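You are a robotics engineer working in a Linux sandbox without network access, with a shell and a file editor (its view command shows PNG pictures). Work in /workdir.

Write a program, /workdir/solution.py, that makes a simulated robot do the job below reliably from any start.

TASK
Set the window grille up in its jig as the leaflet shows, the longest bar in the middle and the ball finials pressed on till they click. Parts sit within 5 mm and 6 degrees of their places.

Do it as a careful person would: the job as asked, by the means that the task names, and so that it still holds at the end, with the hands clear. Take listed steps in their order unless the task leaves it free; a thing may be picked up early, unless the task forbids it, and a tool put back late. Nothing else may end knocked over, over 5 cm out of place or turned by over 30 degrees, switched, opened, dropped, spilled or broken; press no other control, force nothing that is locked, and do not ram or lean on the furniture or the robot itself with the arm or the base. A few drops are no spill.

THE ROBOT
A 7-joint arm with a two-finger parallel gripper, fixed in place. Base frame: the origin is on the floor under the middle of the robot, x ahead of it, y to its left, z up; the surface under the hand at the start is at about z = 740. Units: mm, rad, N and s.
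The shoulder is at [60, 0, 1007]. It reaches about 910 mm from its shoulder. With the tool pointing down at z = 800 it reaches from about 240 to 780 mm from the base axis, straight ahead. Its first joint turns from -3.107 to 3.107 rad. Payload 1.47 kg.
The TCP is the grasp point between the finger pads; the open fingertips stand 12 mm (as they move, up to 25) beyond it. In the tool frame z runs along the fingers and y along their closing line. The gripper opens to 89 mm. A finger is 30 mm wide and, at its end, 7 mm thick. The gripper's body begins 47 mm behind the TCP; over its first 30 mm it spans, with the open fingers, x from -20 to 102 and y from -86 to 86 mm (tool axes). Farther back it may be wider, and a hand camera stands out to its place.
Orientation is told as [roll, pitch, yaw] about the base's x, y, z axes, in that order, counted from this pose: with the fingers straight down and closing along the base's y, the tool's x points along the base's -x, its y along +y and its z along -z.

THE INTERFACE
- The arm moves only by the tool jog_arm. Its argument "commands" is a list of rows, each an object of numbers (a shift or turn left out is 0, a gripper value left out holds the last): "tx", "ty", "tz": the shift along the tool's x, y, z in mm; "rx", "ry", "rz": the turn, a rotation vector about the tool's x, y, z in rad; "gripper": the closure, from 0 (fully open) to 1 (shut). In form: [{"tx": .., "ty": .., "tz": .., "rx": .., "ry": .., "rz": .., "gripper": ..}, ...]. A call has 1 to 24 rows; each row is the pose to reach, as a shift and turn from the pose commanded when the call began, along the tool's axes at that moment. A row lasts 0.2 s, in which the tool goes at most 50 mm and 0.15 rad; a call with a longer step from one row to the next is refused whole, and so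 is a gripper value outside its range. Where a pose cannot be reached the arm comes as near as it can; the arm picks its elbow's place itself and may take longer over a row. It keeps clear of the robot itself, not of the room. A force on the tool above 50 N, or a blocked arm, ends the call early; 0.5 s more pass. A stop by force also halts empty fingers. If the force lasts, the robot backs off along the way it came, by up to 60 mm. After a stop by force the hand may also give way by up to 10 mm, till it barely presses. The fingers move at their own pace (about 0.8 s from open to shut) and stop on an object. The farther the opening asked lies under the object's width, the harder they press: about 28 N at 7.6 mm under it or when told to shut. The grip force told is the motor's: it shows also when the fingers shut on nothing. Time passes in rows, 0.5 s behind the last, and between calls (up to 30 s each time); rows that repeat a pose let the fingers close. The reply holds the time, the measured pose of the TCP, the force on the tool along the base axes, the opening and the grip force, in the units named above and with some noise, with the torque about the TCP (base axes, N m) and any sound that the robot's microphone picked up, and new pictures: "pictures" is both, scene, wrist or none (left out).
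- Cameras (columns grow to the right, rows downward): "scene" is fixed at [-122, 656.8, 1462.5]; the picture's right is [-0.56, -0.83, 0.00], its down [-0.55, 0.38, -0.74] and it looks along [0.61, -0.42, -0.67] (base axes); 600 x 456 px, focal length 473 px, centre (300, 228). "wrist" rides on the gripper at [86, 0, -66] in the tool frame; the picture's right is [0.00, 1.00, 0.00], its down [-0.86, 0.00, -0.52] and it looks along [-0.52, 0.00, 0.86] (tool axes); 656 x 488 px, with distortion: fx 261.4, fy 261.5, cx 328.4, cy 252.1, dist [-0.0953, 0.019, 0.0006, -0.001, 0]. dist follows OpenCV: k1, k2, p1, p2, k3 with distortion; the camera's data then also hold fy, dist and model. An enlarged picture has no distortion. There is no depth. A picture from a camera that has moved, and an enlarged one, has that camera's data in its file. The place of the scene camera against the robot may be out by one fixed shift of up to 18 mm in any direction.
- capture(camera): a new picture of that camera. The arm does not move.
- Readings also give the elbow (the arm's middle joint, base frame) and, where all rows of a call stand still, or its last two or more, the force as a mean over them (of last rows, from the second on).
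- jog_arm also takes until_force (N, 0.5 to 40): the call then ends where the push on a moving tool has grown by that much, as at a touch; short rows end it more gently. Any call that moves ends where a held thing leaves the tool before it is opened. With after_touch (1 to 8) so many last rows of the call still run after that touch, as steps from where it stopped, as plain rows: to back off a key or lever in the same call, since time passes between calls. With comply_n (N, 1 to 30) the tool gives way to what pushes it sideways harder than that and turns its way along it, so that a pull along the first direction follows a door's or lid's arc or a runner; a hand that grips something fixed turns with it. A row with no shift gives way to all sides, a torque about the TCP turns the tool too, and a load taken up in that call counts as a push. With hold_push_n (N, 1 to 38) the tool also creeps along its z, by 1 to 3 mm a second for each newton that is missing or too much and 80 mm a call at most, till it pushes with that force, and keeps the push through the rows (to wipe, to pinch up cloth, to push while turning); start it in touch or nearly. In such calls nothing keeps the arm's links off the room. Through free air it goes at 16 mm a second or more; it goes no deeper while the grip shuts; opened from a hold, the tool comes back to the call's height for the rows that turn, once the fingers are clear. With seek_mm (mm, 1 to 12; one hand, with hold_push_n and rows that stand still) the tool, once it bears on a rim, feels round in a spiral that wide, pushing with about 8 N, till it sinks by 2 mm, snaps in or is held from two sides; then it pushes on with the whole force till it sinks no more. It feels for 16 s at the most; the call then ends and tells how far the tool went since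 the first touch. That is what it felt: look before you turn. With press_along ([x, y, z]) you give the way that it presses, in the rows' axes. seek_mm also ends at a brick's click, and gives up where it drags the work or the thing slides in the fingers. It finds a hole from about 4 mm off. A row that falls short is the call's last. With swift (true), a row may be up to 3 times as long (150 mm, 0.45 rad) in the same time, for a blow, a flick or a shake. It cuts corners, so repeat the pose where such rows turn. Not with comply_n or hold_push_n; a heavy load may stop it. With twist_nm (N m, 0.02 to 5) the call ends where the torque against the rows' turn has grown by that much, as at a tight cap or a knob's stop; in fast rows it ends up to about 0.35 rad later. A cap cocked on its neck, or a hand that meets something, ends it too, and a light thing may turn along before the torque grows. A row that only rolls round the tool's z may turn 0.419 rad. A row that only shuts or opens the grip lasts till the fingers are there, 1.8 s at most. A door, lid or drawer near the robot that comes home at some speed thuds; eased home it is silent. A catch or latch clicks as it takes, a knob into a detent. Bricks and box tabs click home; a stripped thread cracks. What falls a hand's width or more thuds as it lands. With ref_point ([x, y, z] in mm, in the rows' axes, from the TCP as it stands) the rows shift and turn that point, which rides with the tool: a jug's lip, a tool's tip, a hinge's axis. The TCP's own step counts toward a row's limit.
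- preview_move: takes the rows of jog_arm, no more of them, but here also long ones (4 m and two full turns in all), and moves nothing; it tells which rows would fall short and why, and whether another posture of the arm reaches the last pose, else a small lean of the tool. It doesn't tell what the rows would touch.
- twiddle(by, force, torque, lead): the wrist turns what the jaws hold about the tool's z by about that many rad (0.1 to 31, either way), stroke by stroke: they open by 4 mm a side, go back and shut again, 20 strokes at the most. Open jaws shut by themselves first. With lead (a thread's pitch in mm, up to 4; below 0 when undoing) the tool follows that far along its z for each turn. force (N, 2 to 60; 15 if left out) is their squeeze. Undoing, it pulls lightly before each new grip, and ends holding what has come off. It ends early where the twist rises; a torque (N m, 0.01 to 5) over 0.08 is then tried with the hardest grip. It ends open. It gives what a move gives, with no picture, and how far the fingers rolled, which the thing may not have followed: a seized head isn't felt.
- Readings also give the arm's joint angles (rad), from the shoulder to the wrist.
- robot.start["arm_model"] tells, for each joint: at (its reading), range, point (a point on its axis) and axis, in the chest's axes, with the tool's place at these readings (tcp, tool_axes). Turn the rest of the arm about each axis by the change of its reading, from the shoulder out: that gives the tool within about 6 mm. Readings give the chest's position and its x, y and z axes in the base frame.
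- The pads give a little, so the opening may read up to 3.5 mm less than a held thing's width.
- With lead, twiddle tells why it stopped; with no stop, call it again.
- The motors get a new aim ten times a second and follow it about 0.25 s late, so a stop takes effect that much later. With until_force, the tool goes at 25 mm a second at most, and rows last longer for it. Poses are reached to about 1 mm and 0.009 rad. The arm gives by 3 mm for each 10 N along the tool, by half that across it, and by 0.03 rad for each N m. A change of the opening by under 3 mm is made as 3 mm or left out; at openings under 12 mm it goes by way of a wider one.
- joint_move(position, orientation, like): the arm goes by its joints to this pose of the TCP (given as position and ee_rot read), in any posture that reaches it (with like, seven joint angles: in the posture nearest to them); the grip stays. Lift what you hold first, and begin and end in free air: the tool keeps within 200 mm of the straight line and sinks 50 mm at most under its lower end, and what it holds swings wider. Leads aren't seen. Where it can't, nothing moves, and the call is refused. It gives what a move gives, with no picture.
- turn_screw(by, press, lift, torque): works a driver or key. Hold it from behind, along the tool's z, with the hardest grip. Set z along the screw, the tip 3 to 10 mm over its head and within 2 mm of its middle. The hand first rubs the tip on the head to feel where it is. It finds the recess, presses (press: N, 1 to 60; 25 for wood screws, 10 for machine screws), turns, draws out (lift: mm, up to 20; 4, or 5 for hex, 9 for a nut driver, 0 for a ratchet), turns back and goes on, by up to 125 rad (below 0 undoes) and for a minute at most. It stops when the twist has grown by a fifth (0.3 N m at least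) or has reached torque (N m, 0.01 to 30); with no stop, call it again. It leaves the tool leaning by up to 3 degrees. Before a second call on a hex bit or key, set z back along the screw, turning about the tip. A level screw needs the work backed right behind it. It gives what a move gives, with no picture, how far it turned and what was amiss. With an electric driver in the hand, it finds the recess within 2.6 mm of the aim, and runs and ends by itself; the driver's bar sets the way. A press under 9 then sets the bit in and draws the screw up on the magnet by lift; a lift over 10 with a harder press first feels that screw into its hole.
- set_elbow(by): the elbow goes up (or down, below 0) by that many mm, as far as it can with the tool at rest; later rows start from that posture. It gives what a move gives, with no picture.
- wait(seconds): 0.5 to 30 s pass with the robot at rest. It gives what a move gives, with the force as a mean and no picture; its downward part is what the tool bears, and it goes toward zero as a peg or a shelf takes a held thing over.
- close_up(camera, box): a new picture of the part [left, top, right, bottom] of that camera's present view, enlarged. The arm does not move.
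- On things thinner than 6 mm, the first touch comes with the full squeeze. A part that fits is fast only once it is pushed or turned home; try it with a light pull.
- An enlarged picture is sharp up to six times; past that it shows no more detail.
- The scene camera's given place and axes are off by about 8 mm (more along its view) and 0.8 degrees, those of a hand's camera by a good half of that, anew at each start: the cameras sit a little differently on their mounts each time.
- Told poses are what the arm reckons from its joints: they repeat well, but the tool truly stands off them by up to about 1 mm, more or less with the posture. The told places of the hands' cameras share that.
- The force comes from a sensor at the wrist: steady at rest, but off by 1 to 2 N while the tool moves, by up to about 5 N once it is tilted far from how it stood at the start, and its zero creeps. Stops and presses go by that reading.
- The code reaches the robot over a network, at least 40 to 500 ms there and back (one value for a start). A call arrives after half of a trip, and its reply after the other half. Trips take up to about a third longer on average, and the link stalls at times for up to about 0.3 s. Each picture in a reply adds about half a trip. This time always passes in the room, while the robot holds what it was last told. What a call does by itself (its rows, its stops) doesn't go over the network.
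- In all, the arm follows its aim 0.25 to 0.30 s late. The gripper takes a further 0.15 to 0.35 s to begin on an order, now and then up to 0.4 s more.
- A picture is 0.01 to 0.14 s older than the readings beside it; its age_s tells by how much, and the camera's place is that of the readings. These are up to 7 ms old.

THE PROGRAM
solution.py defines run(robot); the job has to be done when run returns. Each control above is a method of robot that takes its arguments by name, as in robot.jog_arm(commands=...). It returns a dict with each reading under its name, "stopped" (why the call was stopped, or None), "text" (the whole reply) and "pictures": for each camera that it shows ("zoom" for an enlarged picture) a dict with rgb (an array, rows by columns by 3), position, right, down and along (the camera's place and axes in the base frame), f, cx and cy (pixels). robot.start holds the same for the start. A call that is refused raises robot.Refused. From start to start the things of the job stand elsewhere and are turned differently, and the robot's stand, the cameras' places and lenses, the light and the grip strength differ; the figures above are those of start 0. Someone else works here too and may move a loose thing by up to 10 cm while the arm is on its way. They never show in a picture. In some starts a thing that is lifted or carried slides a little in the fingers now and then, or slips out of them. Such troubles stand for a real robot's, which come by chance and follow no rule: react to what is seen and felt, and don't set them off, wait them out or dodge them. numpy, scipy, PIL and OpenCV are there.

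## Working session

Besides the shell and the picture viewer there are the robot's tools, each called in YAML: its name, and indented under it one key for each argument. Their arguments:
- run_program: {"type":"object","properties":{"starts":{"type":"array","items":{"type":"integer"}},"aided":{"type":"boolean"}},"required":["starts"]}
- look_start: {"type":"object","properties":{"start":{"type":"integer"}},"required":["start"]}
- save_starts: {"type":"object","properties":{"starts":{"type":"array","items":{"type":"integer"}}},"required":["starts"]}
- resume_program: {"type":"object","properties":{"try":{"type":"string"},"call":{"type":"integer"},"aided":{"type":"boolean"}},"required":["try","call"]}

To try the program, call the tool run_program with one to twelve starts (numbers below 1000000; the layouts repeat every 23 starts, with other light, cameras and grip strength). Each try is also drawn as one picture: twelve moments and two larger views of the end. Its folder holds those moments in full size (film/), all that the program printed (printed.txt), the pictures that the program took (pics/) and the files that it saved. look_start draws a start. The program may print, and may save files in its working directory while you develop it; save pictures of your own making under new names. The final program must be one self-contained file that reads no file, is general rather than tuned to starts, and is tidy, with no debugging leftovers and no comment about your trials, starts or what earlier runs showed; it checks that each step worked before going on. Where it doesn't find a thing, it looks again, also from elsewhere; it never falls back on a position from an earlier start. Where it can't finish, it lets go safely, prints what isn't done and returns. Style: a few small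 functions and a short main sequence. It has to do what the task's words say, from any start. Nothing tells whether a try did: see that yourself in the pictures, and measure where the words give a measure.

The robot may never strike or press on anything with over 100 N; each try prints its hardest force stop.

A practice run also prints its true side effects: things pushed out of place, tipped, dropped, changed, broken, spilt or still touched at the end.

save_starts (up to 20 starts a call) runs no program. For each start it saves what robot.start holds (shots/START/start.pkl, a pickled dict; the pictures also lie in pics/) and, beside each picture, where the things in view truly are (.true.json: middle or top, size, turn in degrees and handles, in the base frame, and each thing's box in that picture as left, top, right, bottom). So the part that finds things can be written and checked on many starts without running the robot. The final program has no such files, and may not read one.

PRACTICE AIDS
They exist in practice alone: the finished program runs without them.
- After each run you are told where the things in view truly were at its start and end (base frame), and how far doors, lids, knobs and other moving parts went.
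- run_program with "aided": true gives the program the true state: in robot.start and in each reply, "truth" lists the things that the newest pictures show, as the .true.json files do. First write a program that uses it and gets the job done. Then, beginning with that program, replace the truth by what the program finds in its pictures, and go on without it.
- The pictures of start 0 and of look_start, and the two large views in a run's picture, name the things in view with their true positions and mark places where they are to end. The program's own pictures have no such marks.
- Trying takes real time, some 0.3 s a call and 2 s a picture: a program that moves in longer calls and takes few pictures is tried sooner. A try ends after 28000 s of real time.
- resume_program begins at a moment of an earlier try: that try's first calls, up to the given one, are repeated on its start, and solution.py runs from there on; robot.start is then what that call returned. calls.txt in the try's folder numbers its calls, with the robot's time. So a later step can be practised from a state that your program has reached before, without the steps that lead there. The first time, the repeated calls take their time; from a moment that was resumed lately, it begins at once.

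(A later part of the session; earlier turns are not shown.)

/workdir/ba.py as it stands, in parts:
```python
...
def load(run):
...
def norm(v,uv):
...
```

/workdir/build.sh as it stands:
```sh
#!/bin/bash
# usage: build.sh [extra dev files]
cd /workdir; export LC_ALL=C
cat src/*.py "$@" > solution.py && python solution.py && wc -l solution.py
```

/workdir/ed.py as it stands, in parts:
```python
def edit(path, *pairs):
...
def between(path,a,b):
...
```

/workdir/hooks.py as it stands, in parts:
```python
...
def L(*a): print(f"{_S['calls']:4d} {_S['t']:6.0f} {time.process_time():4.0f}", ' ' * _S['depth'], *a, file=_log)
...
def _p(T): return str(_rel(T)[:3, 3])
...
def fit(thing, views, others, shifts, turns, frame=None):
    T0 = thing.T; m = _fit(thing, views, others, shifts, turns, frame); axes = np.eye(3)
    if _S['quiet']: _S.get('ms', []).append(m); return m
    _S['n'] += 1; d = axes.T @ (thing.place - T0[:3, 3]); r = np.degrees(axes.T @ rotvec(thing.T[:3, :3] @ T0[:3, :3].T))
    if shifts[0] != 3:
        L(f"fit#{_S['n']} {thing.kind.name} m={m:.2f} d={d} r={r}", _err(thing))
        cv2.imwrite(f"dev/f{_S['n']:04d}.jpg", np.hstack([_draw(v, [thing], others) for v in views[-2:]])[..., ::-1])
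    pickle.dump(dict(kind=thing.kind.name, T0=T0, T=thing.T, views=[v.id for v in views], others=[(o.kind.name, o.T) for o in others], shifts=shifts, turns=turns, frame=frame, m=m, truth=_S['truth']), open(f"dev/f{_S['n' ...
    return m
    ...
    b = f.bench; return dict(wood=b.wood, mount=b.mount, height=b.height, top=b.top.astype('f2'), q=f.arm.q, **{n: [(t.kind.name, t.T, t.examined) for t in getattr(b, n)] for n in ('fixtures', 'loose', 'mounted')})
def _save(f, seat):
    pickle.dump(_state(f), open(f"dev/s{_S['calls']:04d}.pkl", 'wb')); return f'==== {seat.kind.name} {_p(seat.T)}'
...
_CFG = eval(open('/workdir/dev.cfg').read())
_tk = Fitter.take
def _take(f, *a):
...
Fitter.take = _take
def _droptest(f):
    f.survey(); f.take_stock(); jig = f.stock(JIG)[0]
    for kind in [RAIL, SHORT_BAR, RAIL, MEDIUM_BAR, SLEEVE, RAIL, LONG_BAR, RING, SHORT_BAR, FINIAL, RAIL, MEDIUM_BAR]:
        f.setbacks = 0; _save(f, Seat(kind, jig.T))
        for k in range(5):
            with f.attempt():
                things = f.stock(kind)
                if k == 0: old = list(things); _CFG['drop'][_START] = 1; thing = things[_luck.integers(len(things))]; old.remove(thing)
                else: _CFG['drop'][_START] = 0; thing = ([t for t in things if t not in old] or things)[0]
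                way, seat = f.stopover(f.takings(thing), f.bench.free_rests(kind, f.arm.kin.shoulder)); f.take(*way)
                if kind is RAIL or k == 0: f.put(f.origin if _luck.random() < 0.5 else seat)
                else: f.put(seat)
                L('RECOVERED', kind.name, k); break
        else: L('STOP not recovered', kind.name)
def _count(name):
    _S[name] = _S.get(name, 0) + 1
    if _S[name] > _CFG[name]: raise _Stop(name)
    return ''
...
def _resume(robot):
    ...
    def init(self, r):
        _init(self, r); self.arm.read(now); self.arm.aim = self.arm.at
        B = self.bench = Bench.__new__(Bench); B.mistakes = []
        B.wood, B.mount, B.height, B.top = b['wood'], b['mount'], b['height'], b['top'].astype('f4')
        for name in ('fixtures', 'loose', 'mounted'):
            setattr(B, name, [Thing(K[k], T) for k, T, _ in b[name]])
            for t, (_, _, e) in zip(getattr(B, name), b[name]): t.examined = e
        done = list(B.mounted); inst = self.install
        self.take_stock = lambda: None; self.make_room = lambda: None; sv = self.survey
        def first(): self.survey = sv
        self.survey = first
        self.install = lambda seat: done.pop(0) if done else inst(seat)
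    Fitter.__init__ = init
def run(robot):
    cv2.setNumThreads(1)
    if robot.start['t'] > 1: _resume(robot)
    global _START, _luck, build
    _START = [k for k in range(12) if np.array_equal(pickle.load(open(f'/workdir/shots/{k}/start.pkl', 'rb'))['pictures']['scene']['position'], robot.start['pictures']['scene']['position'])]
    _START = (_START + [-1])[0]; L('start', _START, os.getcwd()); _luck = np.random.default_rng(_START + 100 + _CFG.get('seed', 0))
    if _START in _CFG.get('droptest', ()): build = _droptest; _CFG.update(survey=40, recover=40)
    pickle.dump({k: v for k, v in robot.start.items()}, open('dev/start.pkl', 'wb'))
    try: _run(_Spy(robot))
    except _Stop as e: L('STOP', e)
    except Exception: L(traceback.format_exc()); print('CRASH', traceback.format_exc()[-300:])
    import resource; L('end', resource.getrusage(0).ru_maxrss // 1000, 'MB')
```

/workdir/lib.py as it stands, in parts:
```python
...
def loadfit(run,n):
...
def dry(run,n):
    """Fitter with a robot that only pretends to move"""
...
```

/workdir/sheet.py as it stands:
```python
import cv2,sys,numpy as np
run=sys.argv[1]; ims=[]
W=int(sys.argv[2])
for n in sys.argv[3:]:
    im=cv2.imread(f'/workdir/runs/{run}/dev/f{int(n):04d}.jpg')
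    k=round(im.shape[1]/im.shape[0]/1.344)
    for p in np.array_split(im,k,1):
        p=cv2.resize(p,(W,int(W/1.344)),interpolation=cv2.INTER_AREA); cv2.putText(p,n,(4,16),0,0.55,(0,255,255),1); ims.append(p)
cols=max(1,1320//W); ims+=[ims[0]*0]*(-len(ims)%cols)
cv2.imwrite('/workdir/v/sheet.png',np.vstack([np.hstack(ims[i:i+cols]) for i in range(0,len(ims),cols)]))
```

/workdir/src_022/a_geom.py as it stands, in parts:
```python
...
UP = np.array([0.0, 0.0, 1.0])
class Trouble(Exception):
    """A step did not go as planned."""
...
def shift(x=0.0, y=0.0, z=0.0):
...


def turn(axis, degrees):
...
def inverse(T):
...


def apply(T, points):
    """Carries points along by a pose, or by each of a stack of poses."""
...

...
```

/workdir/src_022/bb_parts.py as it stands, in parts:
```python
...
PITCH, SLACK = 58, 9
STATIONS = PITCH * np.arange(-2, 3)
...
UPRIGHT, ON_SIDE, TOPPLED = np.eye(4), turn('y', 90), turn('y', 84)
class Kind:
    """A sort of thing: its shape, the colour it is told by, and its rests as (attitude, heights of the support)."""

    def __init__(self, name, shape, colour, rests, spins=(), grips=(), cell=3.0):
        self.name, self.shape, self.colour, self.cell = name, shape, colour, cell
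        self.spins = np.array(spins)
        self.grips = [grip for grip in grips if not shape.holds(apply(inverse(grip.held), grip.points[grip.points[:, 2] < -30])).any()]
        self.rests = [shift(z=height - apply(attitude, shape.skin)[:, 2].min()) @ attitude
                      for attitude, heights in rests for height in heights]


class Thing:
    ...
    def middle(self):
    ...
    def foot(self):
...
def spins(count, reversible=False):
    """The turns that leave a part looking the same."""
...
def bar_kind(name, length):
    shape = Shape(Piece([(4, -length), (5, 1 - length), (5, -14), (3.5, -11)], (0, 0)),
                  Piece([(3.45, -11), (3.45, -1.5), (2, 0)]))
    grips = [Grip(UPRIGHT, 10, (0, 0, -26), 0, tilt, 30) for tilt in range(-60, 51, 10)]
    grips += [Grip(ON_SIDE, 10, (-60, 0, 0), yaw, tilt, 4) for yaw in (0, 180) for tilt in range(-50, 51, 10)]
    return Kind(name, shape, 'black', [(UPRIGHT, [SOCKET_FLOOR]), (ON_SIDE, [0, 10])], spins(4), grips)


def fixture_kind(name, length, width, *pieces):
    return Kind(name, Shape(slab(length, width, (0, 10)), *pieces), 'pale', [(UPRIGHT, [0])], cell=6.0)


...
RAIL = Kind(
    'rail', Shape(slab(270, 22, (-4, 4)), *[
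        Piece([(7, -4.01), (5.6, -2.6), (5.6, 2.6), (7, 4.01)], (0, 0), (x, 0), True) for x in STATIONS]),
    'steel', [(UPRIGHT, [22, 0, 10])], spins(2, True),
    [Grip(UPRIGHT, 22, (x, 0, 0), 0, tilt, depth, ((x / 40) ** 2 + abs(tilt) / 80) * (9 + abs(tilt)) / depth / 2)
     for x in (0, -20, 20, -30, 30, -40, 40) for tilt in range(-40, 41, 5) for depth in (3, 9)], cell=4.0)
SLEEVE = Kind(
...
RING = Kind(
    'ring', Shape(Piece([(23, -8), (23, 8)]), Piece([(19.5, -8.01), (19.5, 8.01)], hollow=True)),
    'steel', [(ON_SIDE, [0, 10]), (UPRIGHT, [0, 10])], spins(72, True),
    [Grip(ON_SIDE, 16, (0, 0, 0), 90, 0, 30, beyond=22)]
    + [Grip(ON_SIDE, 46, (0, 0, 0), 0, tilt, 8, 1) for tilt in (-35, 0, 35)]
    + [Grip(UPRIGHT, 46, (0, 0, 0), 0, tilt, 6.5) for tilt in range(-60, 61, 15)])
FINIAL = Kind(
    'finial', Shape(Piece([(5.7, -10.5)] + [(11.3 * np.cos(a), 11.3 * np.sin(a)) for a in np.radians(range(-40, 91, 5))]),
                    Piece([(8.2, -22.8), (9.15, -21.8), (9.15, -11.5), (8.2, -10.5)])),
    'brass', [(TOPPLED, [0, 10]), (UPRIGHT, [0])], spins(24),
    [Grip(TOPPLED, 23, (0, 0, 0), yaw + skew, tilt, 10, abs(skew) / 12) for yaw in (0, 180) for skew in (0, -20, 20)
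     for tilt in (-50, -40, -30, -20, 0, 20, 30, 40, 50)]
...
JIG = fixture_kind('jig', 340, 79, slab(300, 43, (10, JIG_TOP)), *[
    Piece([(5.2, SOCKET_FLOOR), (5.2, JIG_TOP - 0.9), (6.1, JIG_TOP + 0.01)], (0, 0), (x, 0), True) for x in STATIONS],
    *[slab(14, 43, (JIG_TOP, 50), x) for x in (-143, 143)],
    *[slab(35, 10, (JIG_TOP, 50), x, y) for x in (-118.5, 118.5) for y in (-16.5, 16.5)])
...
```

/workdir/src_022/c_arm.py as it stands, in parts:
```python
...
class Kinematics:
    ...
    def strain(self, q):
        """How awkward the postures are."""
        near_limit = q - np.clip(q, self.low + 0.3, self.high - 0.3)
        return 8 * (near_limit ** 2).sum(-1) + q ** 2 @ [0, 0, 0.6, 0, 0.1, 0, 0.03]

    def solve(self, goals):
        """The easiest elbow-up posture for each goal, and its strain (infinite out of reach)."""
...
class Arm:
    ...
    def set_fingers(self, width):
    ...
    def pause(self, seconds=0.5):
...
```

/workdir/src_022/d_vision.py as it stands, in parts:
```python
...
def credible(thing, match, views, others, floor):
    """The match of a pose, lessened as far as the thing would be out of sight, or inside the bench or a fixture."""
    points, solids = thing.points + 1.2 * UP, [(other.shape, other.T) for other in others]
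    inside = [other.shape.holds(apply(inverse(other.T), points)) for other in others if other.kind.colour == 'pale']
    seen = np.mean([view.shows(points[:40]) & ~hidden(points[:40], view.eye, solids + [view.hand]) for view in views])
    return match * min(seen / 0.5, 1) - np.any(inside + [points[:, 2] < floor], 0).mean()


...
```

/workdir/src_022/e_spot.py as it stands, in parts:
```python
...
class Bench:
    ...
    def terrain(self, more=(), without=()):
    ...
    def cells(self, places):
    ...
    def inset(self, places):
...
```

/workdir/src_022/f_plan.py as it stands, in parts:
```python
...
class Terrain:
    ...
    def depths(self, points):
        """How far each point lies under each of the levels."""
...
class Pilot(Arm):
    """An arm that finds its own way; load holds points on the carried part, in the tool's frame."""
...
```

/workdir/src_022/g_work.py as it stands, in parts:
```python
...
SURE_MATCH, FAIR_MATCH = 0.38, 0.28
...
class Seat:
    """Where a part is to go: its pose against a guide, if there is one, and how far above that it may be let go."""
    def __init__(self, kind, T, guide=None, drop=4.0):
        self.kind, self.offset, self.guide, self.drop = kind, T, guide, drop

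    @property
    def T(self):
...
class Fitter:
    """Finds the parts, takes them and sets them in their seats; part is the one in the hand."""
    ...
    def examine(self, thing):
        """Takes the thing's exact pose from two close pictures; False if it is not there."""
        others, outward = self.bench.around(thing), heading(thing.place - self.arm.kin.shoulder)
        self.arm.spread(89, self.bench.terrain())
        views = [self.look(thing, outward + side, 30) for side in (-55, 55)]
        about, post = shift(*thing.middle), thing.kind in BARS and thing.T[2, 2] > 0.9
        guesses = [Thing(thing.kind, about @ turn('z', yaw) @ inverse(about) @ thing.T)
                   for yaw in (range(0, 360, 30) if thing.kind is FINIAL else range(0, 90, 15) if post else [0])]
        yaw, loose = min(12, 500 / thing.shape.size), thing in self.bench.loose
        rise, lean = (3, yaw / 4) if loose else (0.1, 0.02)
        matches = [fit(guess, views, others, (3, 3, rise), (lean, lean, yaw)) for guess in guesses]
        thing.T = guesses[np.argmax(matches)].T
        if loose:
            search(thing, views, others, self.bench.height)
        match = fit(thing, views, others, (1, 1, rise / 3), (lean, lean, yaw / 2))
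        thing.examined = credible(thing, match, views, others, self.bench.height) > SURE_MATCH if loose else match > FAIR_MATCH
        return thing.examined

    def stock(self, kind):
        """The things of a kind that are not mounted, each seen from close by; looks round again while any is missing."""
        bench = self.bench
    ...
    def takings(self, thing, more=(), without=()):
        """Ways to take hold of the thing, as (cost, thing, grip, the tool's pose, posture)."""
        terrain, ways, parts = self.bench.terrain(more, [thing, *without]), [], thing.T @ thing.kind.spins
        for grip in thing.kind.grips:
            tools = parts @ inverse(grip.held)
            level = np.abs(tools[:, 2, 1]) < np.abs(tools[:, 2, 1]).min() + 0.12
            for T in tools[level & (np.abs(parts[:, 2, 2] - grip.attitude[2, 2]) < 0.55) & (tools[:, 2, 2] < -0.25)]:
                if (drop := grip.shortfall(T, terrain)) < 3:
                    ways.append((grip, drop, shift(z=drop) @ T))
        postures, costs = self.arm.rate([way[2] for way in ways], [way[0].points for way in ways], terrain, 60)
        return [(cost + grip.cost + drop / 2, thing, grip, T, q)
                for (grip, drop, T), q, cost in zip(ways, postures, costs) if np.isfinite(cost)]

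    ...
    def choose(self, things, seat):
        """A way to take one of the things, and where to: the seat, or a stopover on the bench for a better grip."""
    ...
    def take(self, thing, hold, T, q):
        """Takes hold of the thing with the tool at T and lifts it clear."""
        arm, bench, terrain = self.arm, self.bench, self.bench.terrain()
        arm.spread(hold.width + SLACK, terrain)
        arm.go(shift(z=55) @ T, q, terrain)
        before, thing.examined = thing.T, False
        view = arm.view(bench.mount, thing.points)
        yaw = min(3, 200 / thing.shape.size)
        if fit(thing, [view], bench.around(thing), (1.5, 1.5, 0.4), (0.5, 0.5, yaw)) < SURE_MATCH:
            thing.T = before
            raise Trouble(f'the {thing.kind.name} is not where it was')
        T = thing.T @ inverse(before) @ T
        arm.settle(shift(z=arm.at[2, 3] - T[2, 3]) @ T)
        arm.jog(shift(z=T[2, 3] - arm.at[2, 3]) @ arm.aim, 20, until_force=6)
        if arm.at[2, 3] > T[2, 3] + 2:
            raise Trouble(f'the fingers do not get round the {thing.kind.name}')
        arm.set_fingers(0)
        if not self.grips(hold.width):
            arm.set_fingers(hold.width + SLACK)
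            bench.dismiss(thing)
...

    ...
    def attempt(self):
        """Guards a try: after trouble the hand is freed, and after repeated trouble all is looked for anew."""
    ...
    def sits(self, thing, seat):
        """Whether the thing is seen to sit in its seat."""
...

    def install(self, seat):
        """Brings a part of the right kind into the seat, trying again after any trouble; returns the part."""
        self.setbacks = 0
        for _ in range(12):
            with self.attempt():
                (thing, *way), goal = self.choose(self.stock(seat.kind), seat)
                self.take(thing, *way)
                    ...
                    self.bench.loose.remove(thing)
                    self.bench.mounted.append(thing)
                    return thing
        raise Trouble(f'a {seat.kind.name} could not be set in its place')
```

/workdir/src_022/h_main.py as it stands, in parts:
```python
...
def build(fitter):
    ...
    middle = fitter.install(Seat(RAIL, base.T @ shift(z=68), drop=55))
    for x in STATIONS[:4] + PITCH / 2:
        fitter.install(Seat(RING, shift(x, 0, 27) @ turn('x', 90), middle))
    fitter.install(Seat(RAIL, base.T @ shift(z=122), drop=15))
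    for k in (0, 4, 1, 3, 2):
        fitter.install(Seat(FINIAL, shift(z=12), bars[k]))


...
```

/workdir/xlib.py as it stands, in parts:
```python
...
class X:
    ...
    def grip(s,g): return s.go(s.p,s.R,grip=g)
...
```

```bash
cd /workdir && cat > t36.py <<'E'
import re,glob,numpy as np
for run in sorted(glob.glob('runs/019*')+glob.glob('runs/021_start[235]')+glob.glob('runs/022*')+glob.glob('runs/018*')):
    rows=[];cur=None;held=''
    for l in open(run+'/dev/log.txt'):
        m=re.match(r' *(\d+) +(\d+) +(\d+) +(.*)',l)
        if not m: continue
        t=re.sub(r'\s+',' ',m[4]).replace('[ ','[').replace(' ]',']')
        if t.startswith('take') and '->' not in t:
            cur=dict(n=m[1],k=t.split(' [')[0].split()[-1],tilt=t.split('tilt ')[-1],held='',ev=''); rows.append(cur)
        elif t.startswith('take ->'): cur['held']=t.split('op ')[1].replace(' held ','')
        elif 'held thing' in t and cur: cur['ev']+=' OUT@'+str(int(m[1])-int(cur['n']))
        elif (h:=re.match(r'hold#(\d+) m=\S+ d=\[(.*?)\] r=\[(.*?)\]',t)) and cur:
            d=np.array(h[2].split(),float)
            if np.linalg.norm(d[[0,2]])>2.2: cur['ev']+=f' slide{np.linalg.norm(d):.1f}@{int(m[1])-int(cur["n"])}'
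    print(run[5:],len(rows),'takes:',' | '.join(f"{r['k']} t{r['tilt']} {r['held']}{r['ev']}" for r in rows if r['ev']))
    print('    fine:',' '.join(f"{r['k'][0]}{r['tilt']}/{r['held'][:2]}" for r in rows if not r['ev'] and r['k'] in('finial','ring')))
E
python t36.py
```

```text
018_start0 1 takes: 
    fine: 
018_start1 18 takes: bar t-40  OUT@12 | ring t-25 16.1[-1.3 -0. 36.3] slide2.3@16 slide4.3@23 | ring t45 16.1[0.3 0.4 33.8] slide9.3@24 slide3.7@27
    fine: r-0/16
018_start3 1 takes: 
    fine: 
018_start6 6 takes: bar t10 10.1[3.8 0.2 -13.2] slide15.8@19
    fine: 
019_start0 16 takes: rail t10 21.8[-1.7 0. 24.2] OUT@15 | ring t10 15.9[-0. 0.1 34.3] slide2.4@21 | rail t-17  slide15.7@17 slide3.2@23
    fine: r-0/15 r-10/15 r-5/15
019_start1 27 takes: ring t-0  OUT@12 | ring t-0 16.1[2.9 0.7 37.] slide4.2@14 | ring t-29 45.8[7.1 -0.1 23.4] slide5.5@25 | ring t-0  OUT@12 | ring t-25 16.1[0.4 0.7 33.5] OUT@14
    fine: r-20/16 r45/16 r-30/45 r60/46 r-5/16 f19/22 f29/22 f18/22 f51/22 f5/33 f36/22
019_start3 9 takes: 
    fine: 
019_start5 10 takes: 
    fine: 
019_start6 22 takes: rail t-0 22.1[-30.4 -0.2 21.2] slide4.5@20 | finial t-24 30.9[0.5 -7.2 30.8] slide3.7@15
    fine: r-5/16 r-20/16 r-25/16 r-30/46 r-0/16 f41/22 f20/22 f37/22 f38/21 f39/22
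021_start2 21 takes: finial t30 22.1[-4.2 -0.6 20.6] slide2.4@24
    fine: r-5/16 r5/16 r-20/16 r-10/16 f40/22 f40/22 f49/22 f-21/22 f50/22
021_start3 22 takes: finial t40 22.0[-6.6 -0.1 19.5] slide2.8@21 | finial t39 22.0[-6.4 0.5 20.1] slide2.5@20
    fine: r-0/16 r-0/16 r-5/16 r-5/16 f31/22 f-20/22 f-19/22 f49/22 f-29/22
021_start5 21 takes: 
    fine: f-1/22 r-0/16 r-5/16 r15/16 r-10/16 f28/22 f30/22 f30/22 f19/22 f0/22
022_start0 21 takes: 
    fine: r-0/15 r-10/15 r5/15 r-5/15 f20/21 f51/21 f-18/21 f40/21 f-18/21 f50/21
022_start1 19 takes: finial t5 34.3[-13.9 -5.4 15.] OUT@14 | ring t-10 16.1[2.4 0.4 39.2] slide5.3@15 | ring t60 45.8[-11.7 0.5 16.7] OUT@16 | ring t60 45.8[-10.4 0.8 17.6] OUT@15 | ring t60 46.5[-11.2 0.2 16.5] OUT@33
    fine: r-2/16 r-0/16 r-25/16 r30/45
022_start7 21 takes: finial t38 22.3[-6.1 -0.5 18.9] slide3.5@23 slide11.8@46 | finial t49 22.1[-8.3 -0.6 18.3] slide6.2@24
    fine: f20/34 r-0/16 r0/16 r-5/16 r15/16 f37/22 f21/22 f20/22
022_start8 25 takes: finial t-20 22.1[3.2 0.3 18.3] OUT@19 | ring t25 15.8[-0.6 -0.6 35.9] OUT@17 | ring t-5 15.8[-0. -0.5 34.4] slide3.8@19 | finial t40  OUT@14 | finial t31  OUT@11
    fine: r-0/15 r15/15 r-10/15 r60/46 f50/22 f19/22 f41/22 f38/22 f22/22
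022_start9 7 takes: rail t-10 21.9[1.5 -0.2 23.5] slide3.2@18
    fine: 
```

```bash
cd /workdir && python sheet.py 022_start1 440 249 253 257 258 261
```

```text
(no output)
```

View /workdir/v/sheet.png

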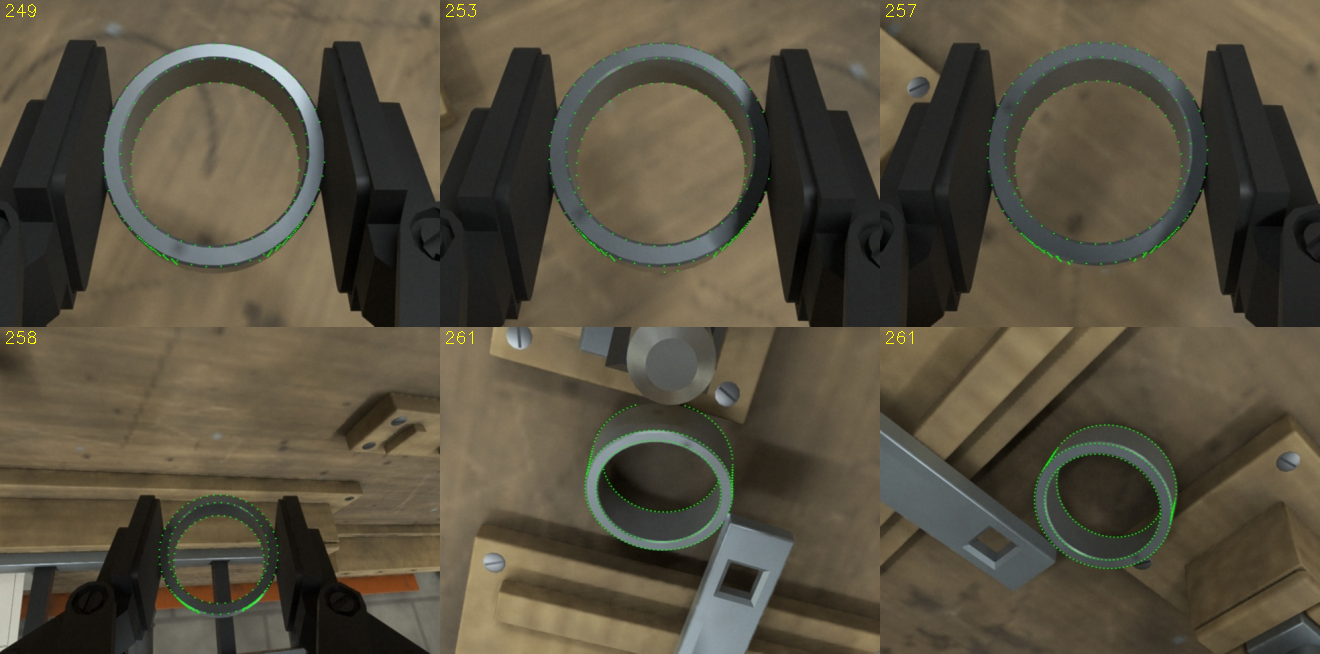

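```bash
cd /workdir && export OMP_NUM_THREADS=1 && ls runs/022_start1/dev/s*.pkl | tail -3 && cat > t37.py <<'E'
from lib import *
run='022_start1'
n=int(sorted(glob.glob(f'runs/{run}/dev/s0*.pkl')+glob.glob(f'runs/{run}/dev/s1*.pkl'))[-1][-8:-4])
f=dry(run,n); a=f.arm
print(a.kin.low,a.kin.high, np.array(pickle.load(open(f'runs/{run}/dev/start.pkl','rb'))['arm_model']['range']))
for k in (258,259):
    d=pickle.load(open(f'runs/{run}/dev/f{k:04d}.pkl','rb')); T=d['at']; print(T); print(a.kin.solve(T[None]), a.kin.solve((shift(z=-25)@T)[None]))
print(a.kin.shoulder)
d=loadfit(run,261); print(d['T'])
print([(t.kind.name,t.middle.round()) for t in d['O']])
E
python t37.py; grep -a "1163\|1166" runs/022_start1/dev/log.txt | head -4; sed -n 1160,1168p runs/022_start1/calls.txt
```

```text
runs/022_start1/dev/s0901.pkl
runs/022_start1/dev/s0941.pkl
runs/022_start1/dev/start.pkl
[-2.9  -0.62 -1.2   0.65 -2.4  -1.2  -2.9 ] [2.9  1.6  1.2  2.93 2.4  2.3  2.9 ] [[-3.05  3.05]
 [-2.02  2.06]
 [-3.05  3.05]
 [-0.05  3.16]
 [-3.05  3.05]
 [-1.66  3.11]
 [-3.05  3.05]]
[[ -0.47  -0.86   0.18 291.5 ]
 [ -0.72   0.5    0.48 323.9 ]
 [ -0.51   0.09  -0.86 820.3 ]
 [  0.     0.     0.     1.  ]]
(array([[ 1.09, -0.04,  0.02,  2.65,  1.81,  0.06,  1.43]]), array([0.39])) (array([[ 1.11,  0.06, -0.04,  2.59,  2.12,  0.09,  1.09]]), array([0.49]))
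[[ -0.47  -0.86   0.18 291.7 ]
 [ -0.73   0.49   0.47 323.6 ]
 [ -0.5    0.09  -0.86 792.4 ]
 [  0.     0.     0.     1.  ]]
(array([[ 1.11,  0.07, -0.04,  2.58,  2.11,  0.08,  1.09]]), array([0.48])) (array([[ 0.91,  0.26, -0.23,  2.81, -0.67, -0.5 , -2.78]]), array([0.83]))
[  60.1   -0.1 1007.1]
[[  0.94   0.29   0.18 546.82]
 [ -0.26   0.95  -0.18 272.77]
 [ -0.23   0.12   0.97 752.93]
 [  0.     0.     0.     1.  ]]
[('leaflet', array([817., 334., 872.])), ('jig', array([396., 396., 765.])), ('rail rack', array([662., 194., 750.])), ('ring cradle', array([121., 502., 748.])), ('peg board', array([516., 105., 749.])), ('bar rack', array([234., 693., 762.])), ('finial', array([353., 249., 749.])), ('finial', array([470.,  73., 751.])), ('finial', array([621., 100., 751.])), ('finial', array([441., 113., 749.])), ('finial', array([527., -32., 750.])), ('rail', array([664., 196., 764.])), ('rail', array([396., 395., 787.])), ('short bar', array([478., 314., 844.])), ('short bar', array([314., 478., 844.])), ('medium bar', array([438., 355., 856.])), ('medium bar', array([355., 438., 856.])), ('long bar', array([397., 396., 869.])), ('sleeve', array([477., 314., 822.])), ('sleeve', array([397., 397., 822.])), ('sleeve', array([314., 478., 821.])), ('rail', array([397., 396., 855.])), ('ring', array([459., 335., 882.])), ('ring', array([417., 377., 882.])), ('ring', array([375., 418., 882.]))]
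 607   1163  226    fit#178 medium bar m=0.79 d=[-0.1  0.5  0.4] r=[-0.1  0.1  0.1] e=[ 0.3 -0.5 -0.2] tilt 0
 607   1163  226    fit#179 medium bar m=0.79 d=[0.3 1.1 0.1] r=[0. 0. 0.] e=[ 0.8  0.2 -0.5] tilt 0
 607   1163  226   sits -> True
 607   1163  226  install ==== medium bar [ 57.2  -0.7 219.1]
1160 2146.1 s jog_arm
1161 2147.3 s wait
1162 2147.6 s close_up
1163 2149.4 s jog_arm
1164 2150.6 s wait
1165 2150.9 s close_up
1166 2152.5 s jog_arm
1167 2153.8 s wait
1168 2156.1 s jog_arm
```

```bash
cd /workdir && export OMP_NUM_THREADS=1 && cat > t38.py <<'E'
from lib import *
import os
rng=np.random.default_rng(0)
def states(run,kindname):
    out=[]
    for l in open(f'runs/{run}/dev/log.txt'):
        if '==== '+kindname in l: out.append(int(l.split()[0]))
    return out
def sample(f,kind):
    b=f.bench; jig=[t for t in b.fixtures if t.kind is JIG][0]; src=[t for t in b.loose if t.kind is kind]
    while True:
        u=rng.choice([0,1,rng.random()],p=[.4,.25,.35]); 
        p=(1-u)*src[rng.integers(len(src))].place+u*apply(jig.T,[rng.uniform(-116,116),0,0])+rng.normal(0,35+30*u,3)
        for R in ([kind.rests[0],kind.rests[1]] if kind is FINIAL else kind.rests[2:]):
            t=Thing(kind,shift(p[0],p[1],b.height)@turn('z',rng.uniform(0,360))@R)
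            ter=b.terrain() if not hasattr(f,'ter') else f.ter; f.ter=ter
            d=ter.depths(t.points)[:,0].max()
            under=ter.levels[ter.cells(t.middle[None])][0,0]-b.height
            if d<1.0 and abs(under-0.6-(t.foot[2]-b.height))<2 and b.inset(t.middle)>20: return t
tot={}
for run in sys.argv[1:]:
  for kind in (FINIAL,RING):
    f=dry(run,states(run,kind.name)[0]); jig=[t for t in f.bench.fixtures if t.kind is JIG][0]; bad=[]
    sgn=np.sign(jig.T[:3,1]@(jig.place-f.arm.kin.shoulder)); t0=time.time(); N=60
    for i in range(N):
        t=sample(f,kind); f.bench.loose.append(t)
        if not f.takings(t):
            free=bool(f.takings(t,without=[o for o in f.bench.loose]))
            r=apply(inverse(jig.T),t.middle)*[1,sgn,1]; bad.append(f"{r.round().astype(int)}{'L' if free else ''}")
        f.bench.loose.remove(t)
    print(run,kind.name,len(bad),'/',N,f'{(time.time()-t0)/N:.2f}s',*bad)
E
(python t38.py 022_start1 022_start8 > v/o1.txt 2>&1 &) ; python t38.py 022_start0 021_start3; sleep 5; cat v/o1.txt
```

```text
022_start0 finial 1 / 60 0.40s [-94  69  10]
022_start0 ring 0 / 60 0.74s
021_start3 finial 2 / 60 0.37s [-142   61   10] [ 77 -42  20]
021_start3 ring 0 / 60 0.68s
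Traceback (most recent call last):
  File "/workdir/t38.py", line 23, in <module>
    f=dry(run,states(run,kind.name)[0]); jig=[t for t in f.bench.fixtures if t.kind is JIG][0]; bad=[]
              ~~~~~~~~~~~~~~~~~~~~~^^^
IndexError: list index out of range
```

```bash
cd /workdir && python an.py 02[12] s | tail -1; cat ed.py
```

```text
bar examine 87 [0.26 0.45 0.68]; bar hold 120 [0.55 0.69 0.77]; bar put 53 [0.52 0.61 0.69]; bar sits 80 [0.55 0.64 0.72]; bar take 40 [0.75 0.76 0.81]; bar rack examine 11 [0.26 0.31 0.35]; finial examine 72 [0.41 0.43 0.51]; finial hold 120 [0.35 0.57 0.65]; finial sits 60 [0.47 0.5  0.56]; finial take 44 [0.44 0.5  0.59]; jig examine 10 [0.4  0.41 0.45]; jig put 8 [0.28 0.29 0.41]; peg board examine 10 [0.47 0.5  0.52]; rail examine 63 [0.2  0.5  0.56]; rail hold 89 [0.46 0.59 0.65]; rail put 67 [0.37 0.41 0.53]; rail sits 42 [0.41 0.45 0.57]; rail take 33 [0.58 0.61 0.64]; rail rack examine 10 [0.33 0.33 0.48]; ring examine 70 [0.   0.45 0.57]; ring hold 103 [0.58 0.63 0.73]; ring sits 54 [0.55 0.59 0.64]; ring take 38 [0.6  0.63 0.7 ]; ring cradle examine 10 [0.37 0.42 0.48]; sleeve examine 54 [0.   0.2  0.44]; sleeve hold 74 [0.45 0.48 0.53]; sleeve sits 44 [0.42 0.46 0.52]; sleeve take 26 [0.46 0.52 0.54]; def edit(path, *pairs):
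    s=open(path).read()
    for a,b in pairs:
        assert s.count(a)==1,(path,a[:70],s.count(a))
        s=s.replace(a,b)
    open(path,'w').write(s)
def between(path,a,b):
    s=open(path).read(); i=s.index(a); return s[i:s.index(b,i)] if b else s[i:]
G,P,E,D,A,B,S,H=['src/'+n+'.py' for n in 'g_work f_plan e_spot d_vision c_arm bb_parts b_shapes h_main'.split()]
```

```bash
cd /workdir && export OMP_NUM_THREADS=1 && cat > e1.py <<'E'
from ed import *
edit(A,("""        return 8 * (near_limit ** 2).sum(-1) + q ** 2 @ [0, 0, 0.6, 0, 0.1, 0, 0.03]""",
"""        straight_wrist = np.exp(-(q[..., 5] / 0.25) ** 2)
        return 8 * (near_limit ** 2).sum(-1) + 3 * straight_wrist + q ** 2 @ [0, 0, 0.6, 0, 0.1, 0, 0.03]"""))
edit(D,("points, solids = thing.points + 1.2 * UP,","points, solids = thing.points + 2 * UP,"))
edit(B,('''    """A sort of thing: its shape, the colour it is told by, and its rests as (attitude, heights of the support)."""

    def __init__(self, name, shape, colour, rests, spins=(), grips=(), cell=3.0):
        self.name, self.shape, self.colour, self.cell = name, shape, colour, cell
''','''    """A sort of thing: its shape, the colour it is told by, and its rests as (attitude, heights of the support).

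    It is looked for in steps of cell mm, and believed in once its edges match better than sure.
    """

    def __init__(self, name, shape, colour, rests, spins=(), grips=(), cell=3.0, sure=0.34):
        self.name, self.shape, self.colour, self.cell, self.sure = name, shape, colour, cell, sure
'''),
("(ON_SIDE, [0, 10])], spins(4), grips)","(ON_SIDE, [0, 10])], spins(4), grips, sure=0.43)"),
("'pale', [(UPRIGHT, [0])], cell=6.0)","'pale', [(UPRIGHT, [0])], cell=6.0, sure=0.25)"),
("for depth in (3, 9)], cell=4.0)","for depth in (3, 9)], cell=4.0, sure=0.38)"))
edit(G,("""        match = fit(thing, views, others, (1, 1, rise / 3), (lean, lean, yaw / 2))
        thing.examined = credible(thing, match, views, others, self.bench.height) > SURE_MATCH if loose else match > FAIR_MATCH
        return thing.examined
""","""        match = fit(thing, views, others, (1, 1, rise / 3), (lean, lean, yaw / 2))
        singly = [fit(Thing(thing.kind, thing.T), [view], others, (0.8, 0.8, 0.8), (0.1, 0.1, 0.1)) for view in views]
        match = max(match, np.mean(singly))
        thing.examined = (credible(thing, match, views, others, self.bench.height) if loose else match) > thing.kind.sure
        return thing.examined
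"""),
("""            level = np.abs(tools[:, 2, 1]) < np.abs(tools[:, 2, 1]).min() + 0.12
            for T in tools[level & (np.abs(parts[:, 2, 2] - grip.attitude[2, 2]) < 0.55) & (tools[:, 2, 2] < -0.25)]:
""","""            askew = np.abs(np.arccos(parts[:, 2, 2].clip(-1, 1)) - np.arccos(grip.attitude[2, 2]))
            level = np.abs(tools[:, 2, 1]) < np.abs(tools[:, 2, 1]).min() + np.maximum(1.2 * askew, 0.12)
            for T in tools[level & (askew < 0.9) & (tools[:, 2, 2] < -0.25)]:
"""),
("(0.5, 0.5, yaw)) < SURE_MATCH:\n            thing.T = before","(0.5, 0.5, yaw)) < thing.kind.sure:\n            thing.T = before"),
("""        self.kind, self.offset, self.guide, self.drop = kind, T, guide, drop
""","""        self.kind, self.offset, self.guide, self.drop, self.part = kind, T, guide, drop, None
"""),
('''    def install(self, seat):
        """Brings a part of the right kind into the seat, trying again after any trouble; returns the part."""
        self.setbacks = 0
        for _ in range(12):
            with self.attempt():
                (thing, *way), goal''','''    def confirm(self, seat):
        """Looks whether the part is still in its seat, and sets one there anew if it is not."""
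        if seat.part in self.bench.mounted and not self.sits(seat.part, seat):
            self.bench.mounted.remove(seat.part)
        if seat.part not in self.bench.mounted:
            self.install(seat)

    def install(self, seat, supports=()):
        """Brings a part of the right kind into the seat, trying again after any trouble; returns the part."""
        self.setbacks = 0
        for _ in range(12):
            with self.attempt():
                for support in supports:
                    self.confirm(support)
                (thing, *way), goal'''),
("""                    self.bench.mounted.append(thing)
""","""                    self.bench.mounted.append(thing)
                    seat.part = thing
"""))
edit(H,("""    for x in STATIONS[:4] + PITCH / 2:
        fitter.install(Seat(RING, shift(x, 0, 27) @ turn('x', 90), middle))
    fitter.install(Seat(RAIL, base.T @ shift(z=122), drop=15))
""","""    rings = [Seat(RING, shift(x, 0, 27) @ turn('x', 90), middle) for x in STATIONS[:4] + PITCH / 2]
    for seat in rings:
        fitter.install(seat)
    fitter.install(Seat(RAIL, base.T @ shift(z=122), drop=15), supports=rings)
"""))
edit('hooks.py',("def _save(f, seat):","def _save(f, seat, *a, **k):"),
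("    if shifts[0] != 3:\n","    if shifts[0] != 3 and turns[2] != 0.1:\n"),
("self.install = lambda seat: done.pop(0) if done else inst(seat)","""def install(seat, **k):
            if not done: return inst(seat, **k)
            seat.part = done.pop(0); return seat.part
        self.install = install"""),
(between('hooks.py',"_tk = Fitter.take","def _droptest"),'''def _drop(f, where):
    p = _CFG.get('drop', {}).get(_START, {}).get(f.part.kind.name.split()[-1], 0)
    if _luck.random() < p / 2 and _S.get('drops', 0) < _CFG.get('maxdrops', 9):
        _S['drops'] = _S.get('drops', 0) + 1
        L('DROP', f.part.kind.name, where, _p(f.arm.at)); f.arm.set_fingers(f.hold.width + 25); f.arm.pause(); f.arm.set_fingers(0); raise Trouble('dropped for a test')
_go = Pilot.go
def _go2(a, T, q, terrain):
    f = _S['fitter']
    if not f.part: return _go(a, T, q, terrain)
    _drop(f, 'lift'); sw = a.swing
    def swing(p):
        sw(a.q + (p - a.q) * _luck.uniform(0.1, 1)); _drop(f, 'way'); sw(p)
    if _START in _CFG.get('drop', {}): a.swing = swing
    try: _go(a, T, q, terrain)
    finally: a.__dict__.pop('swing', None)
Pilot.go = _go2
'''),
(between('hooks.py',"def _droptest","def _count"),""),
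("    if _START in _CFG.get('droptest', ()): build = _droptest; _CFG.update(survey=40, recover=40)\n",""))
E
python e1.py && cat > t39.py <<'E'
from lib import *
run='022_start1'
f=dry(run,941); d=loadfit(run,261); b=f.bench
t=Thing(RING,d['T']); b.loose=[o for o in b.loose if o.kind is not RING]+[t]; b.loose=[o for o in d['O'] if o.kind is FINIAL]+[d['O'][11],t]
t0=time.time(); w=f.takings(t); print(len(w),time.time()-t0, len(f.takings(t,without=b.loose)))
mid=[m for m in b.mounted if m.kind is RAIL][1]
seat=Seat(RING,shift(87,0,27)@turn('x',90),mid)
try: way,s=f.choose([t],seat); print(way[2],s.T)
except Trouble as e: print(e)
E
python t39.py
```

```text
18 0.5332067012786865 135
[[  0.89  -0.13  -0.43 553.06]
 [ -0.05  -0.98   0.2  269.06]
 [ -0.44  -0.16  -0.88 772.3 ]
 [  0.     0.     0.     1.  ]] [[  0.87  -0.5    0.   660.  ]
 [  0.5    0.87   0.   -80.  ]
 [  0.     0.     1.   747.5 ]
 [  0.     0.     0.     1.  ]]
```

```bash
cd /workdir && echo "dict(survey=22, recover=16, maxdrops=5, drop={10: dict(bar=0.4, rail=0.25), 11: dict(ring=0.3, finial=0.3, sleeve=0.25), 2: dict(bar=0.35, finial=0.3), 3: dict(rail=0.3, ring=0.3)})" > dev.cfg && rm -rf runs/*/pics runs/01[4-8]* && ./build.sh hooks.py
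```

```text
1691 solution.py
```

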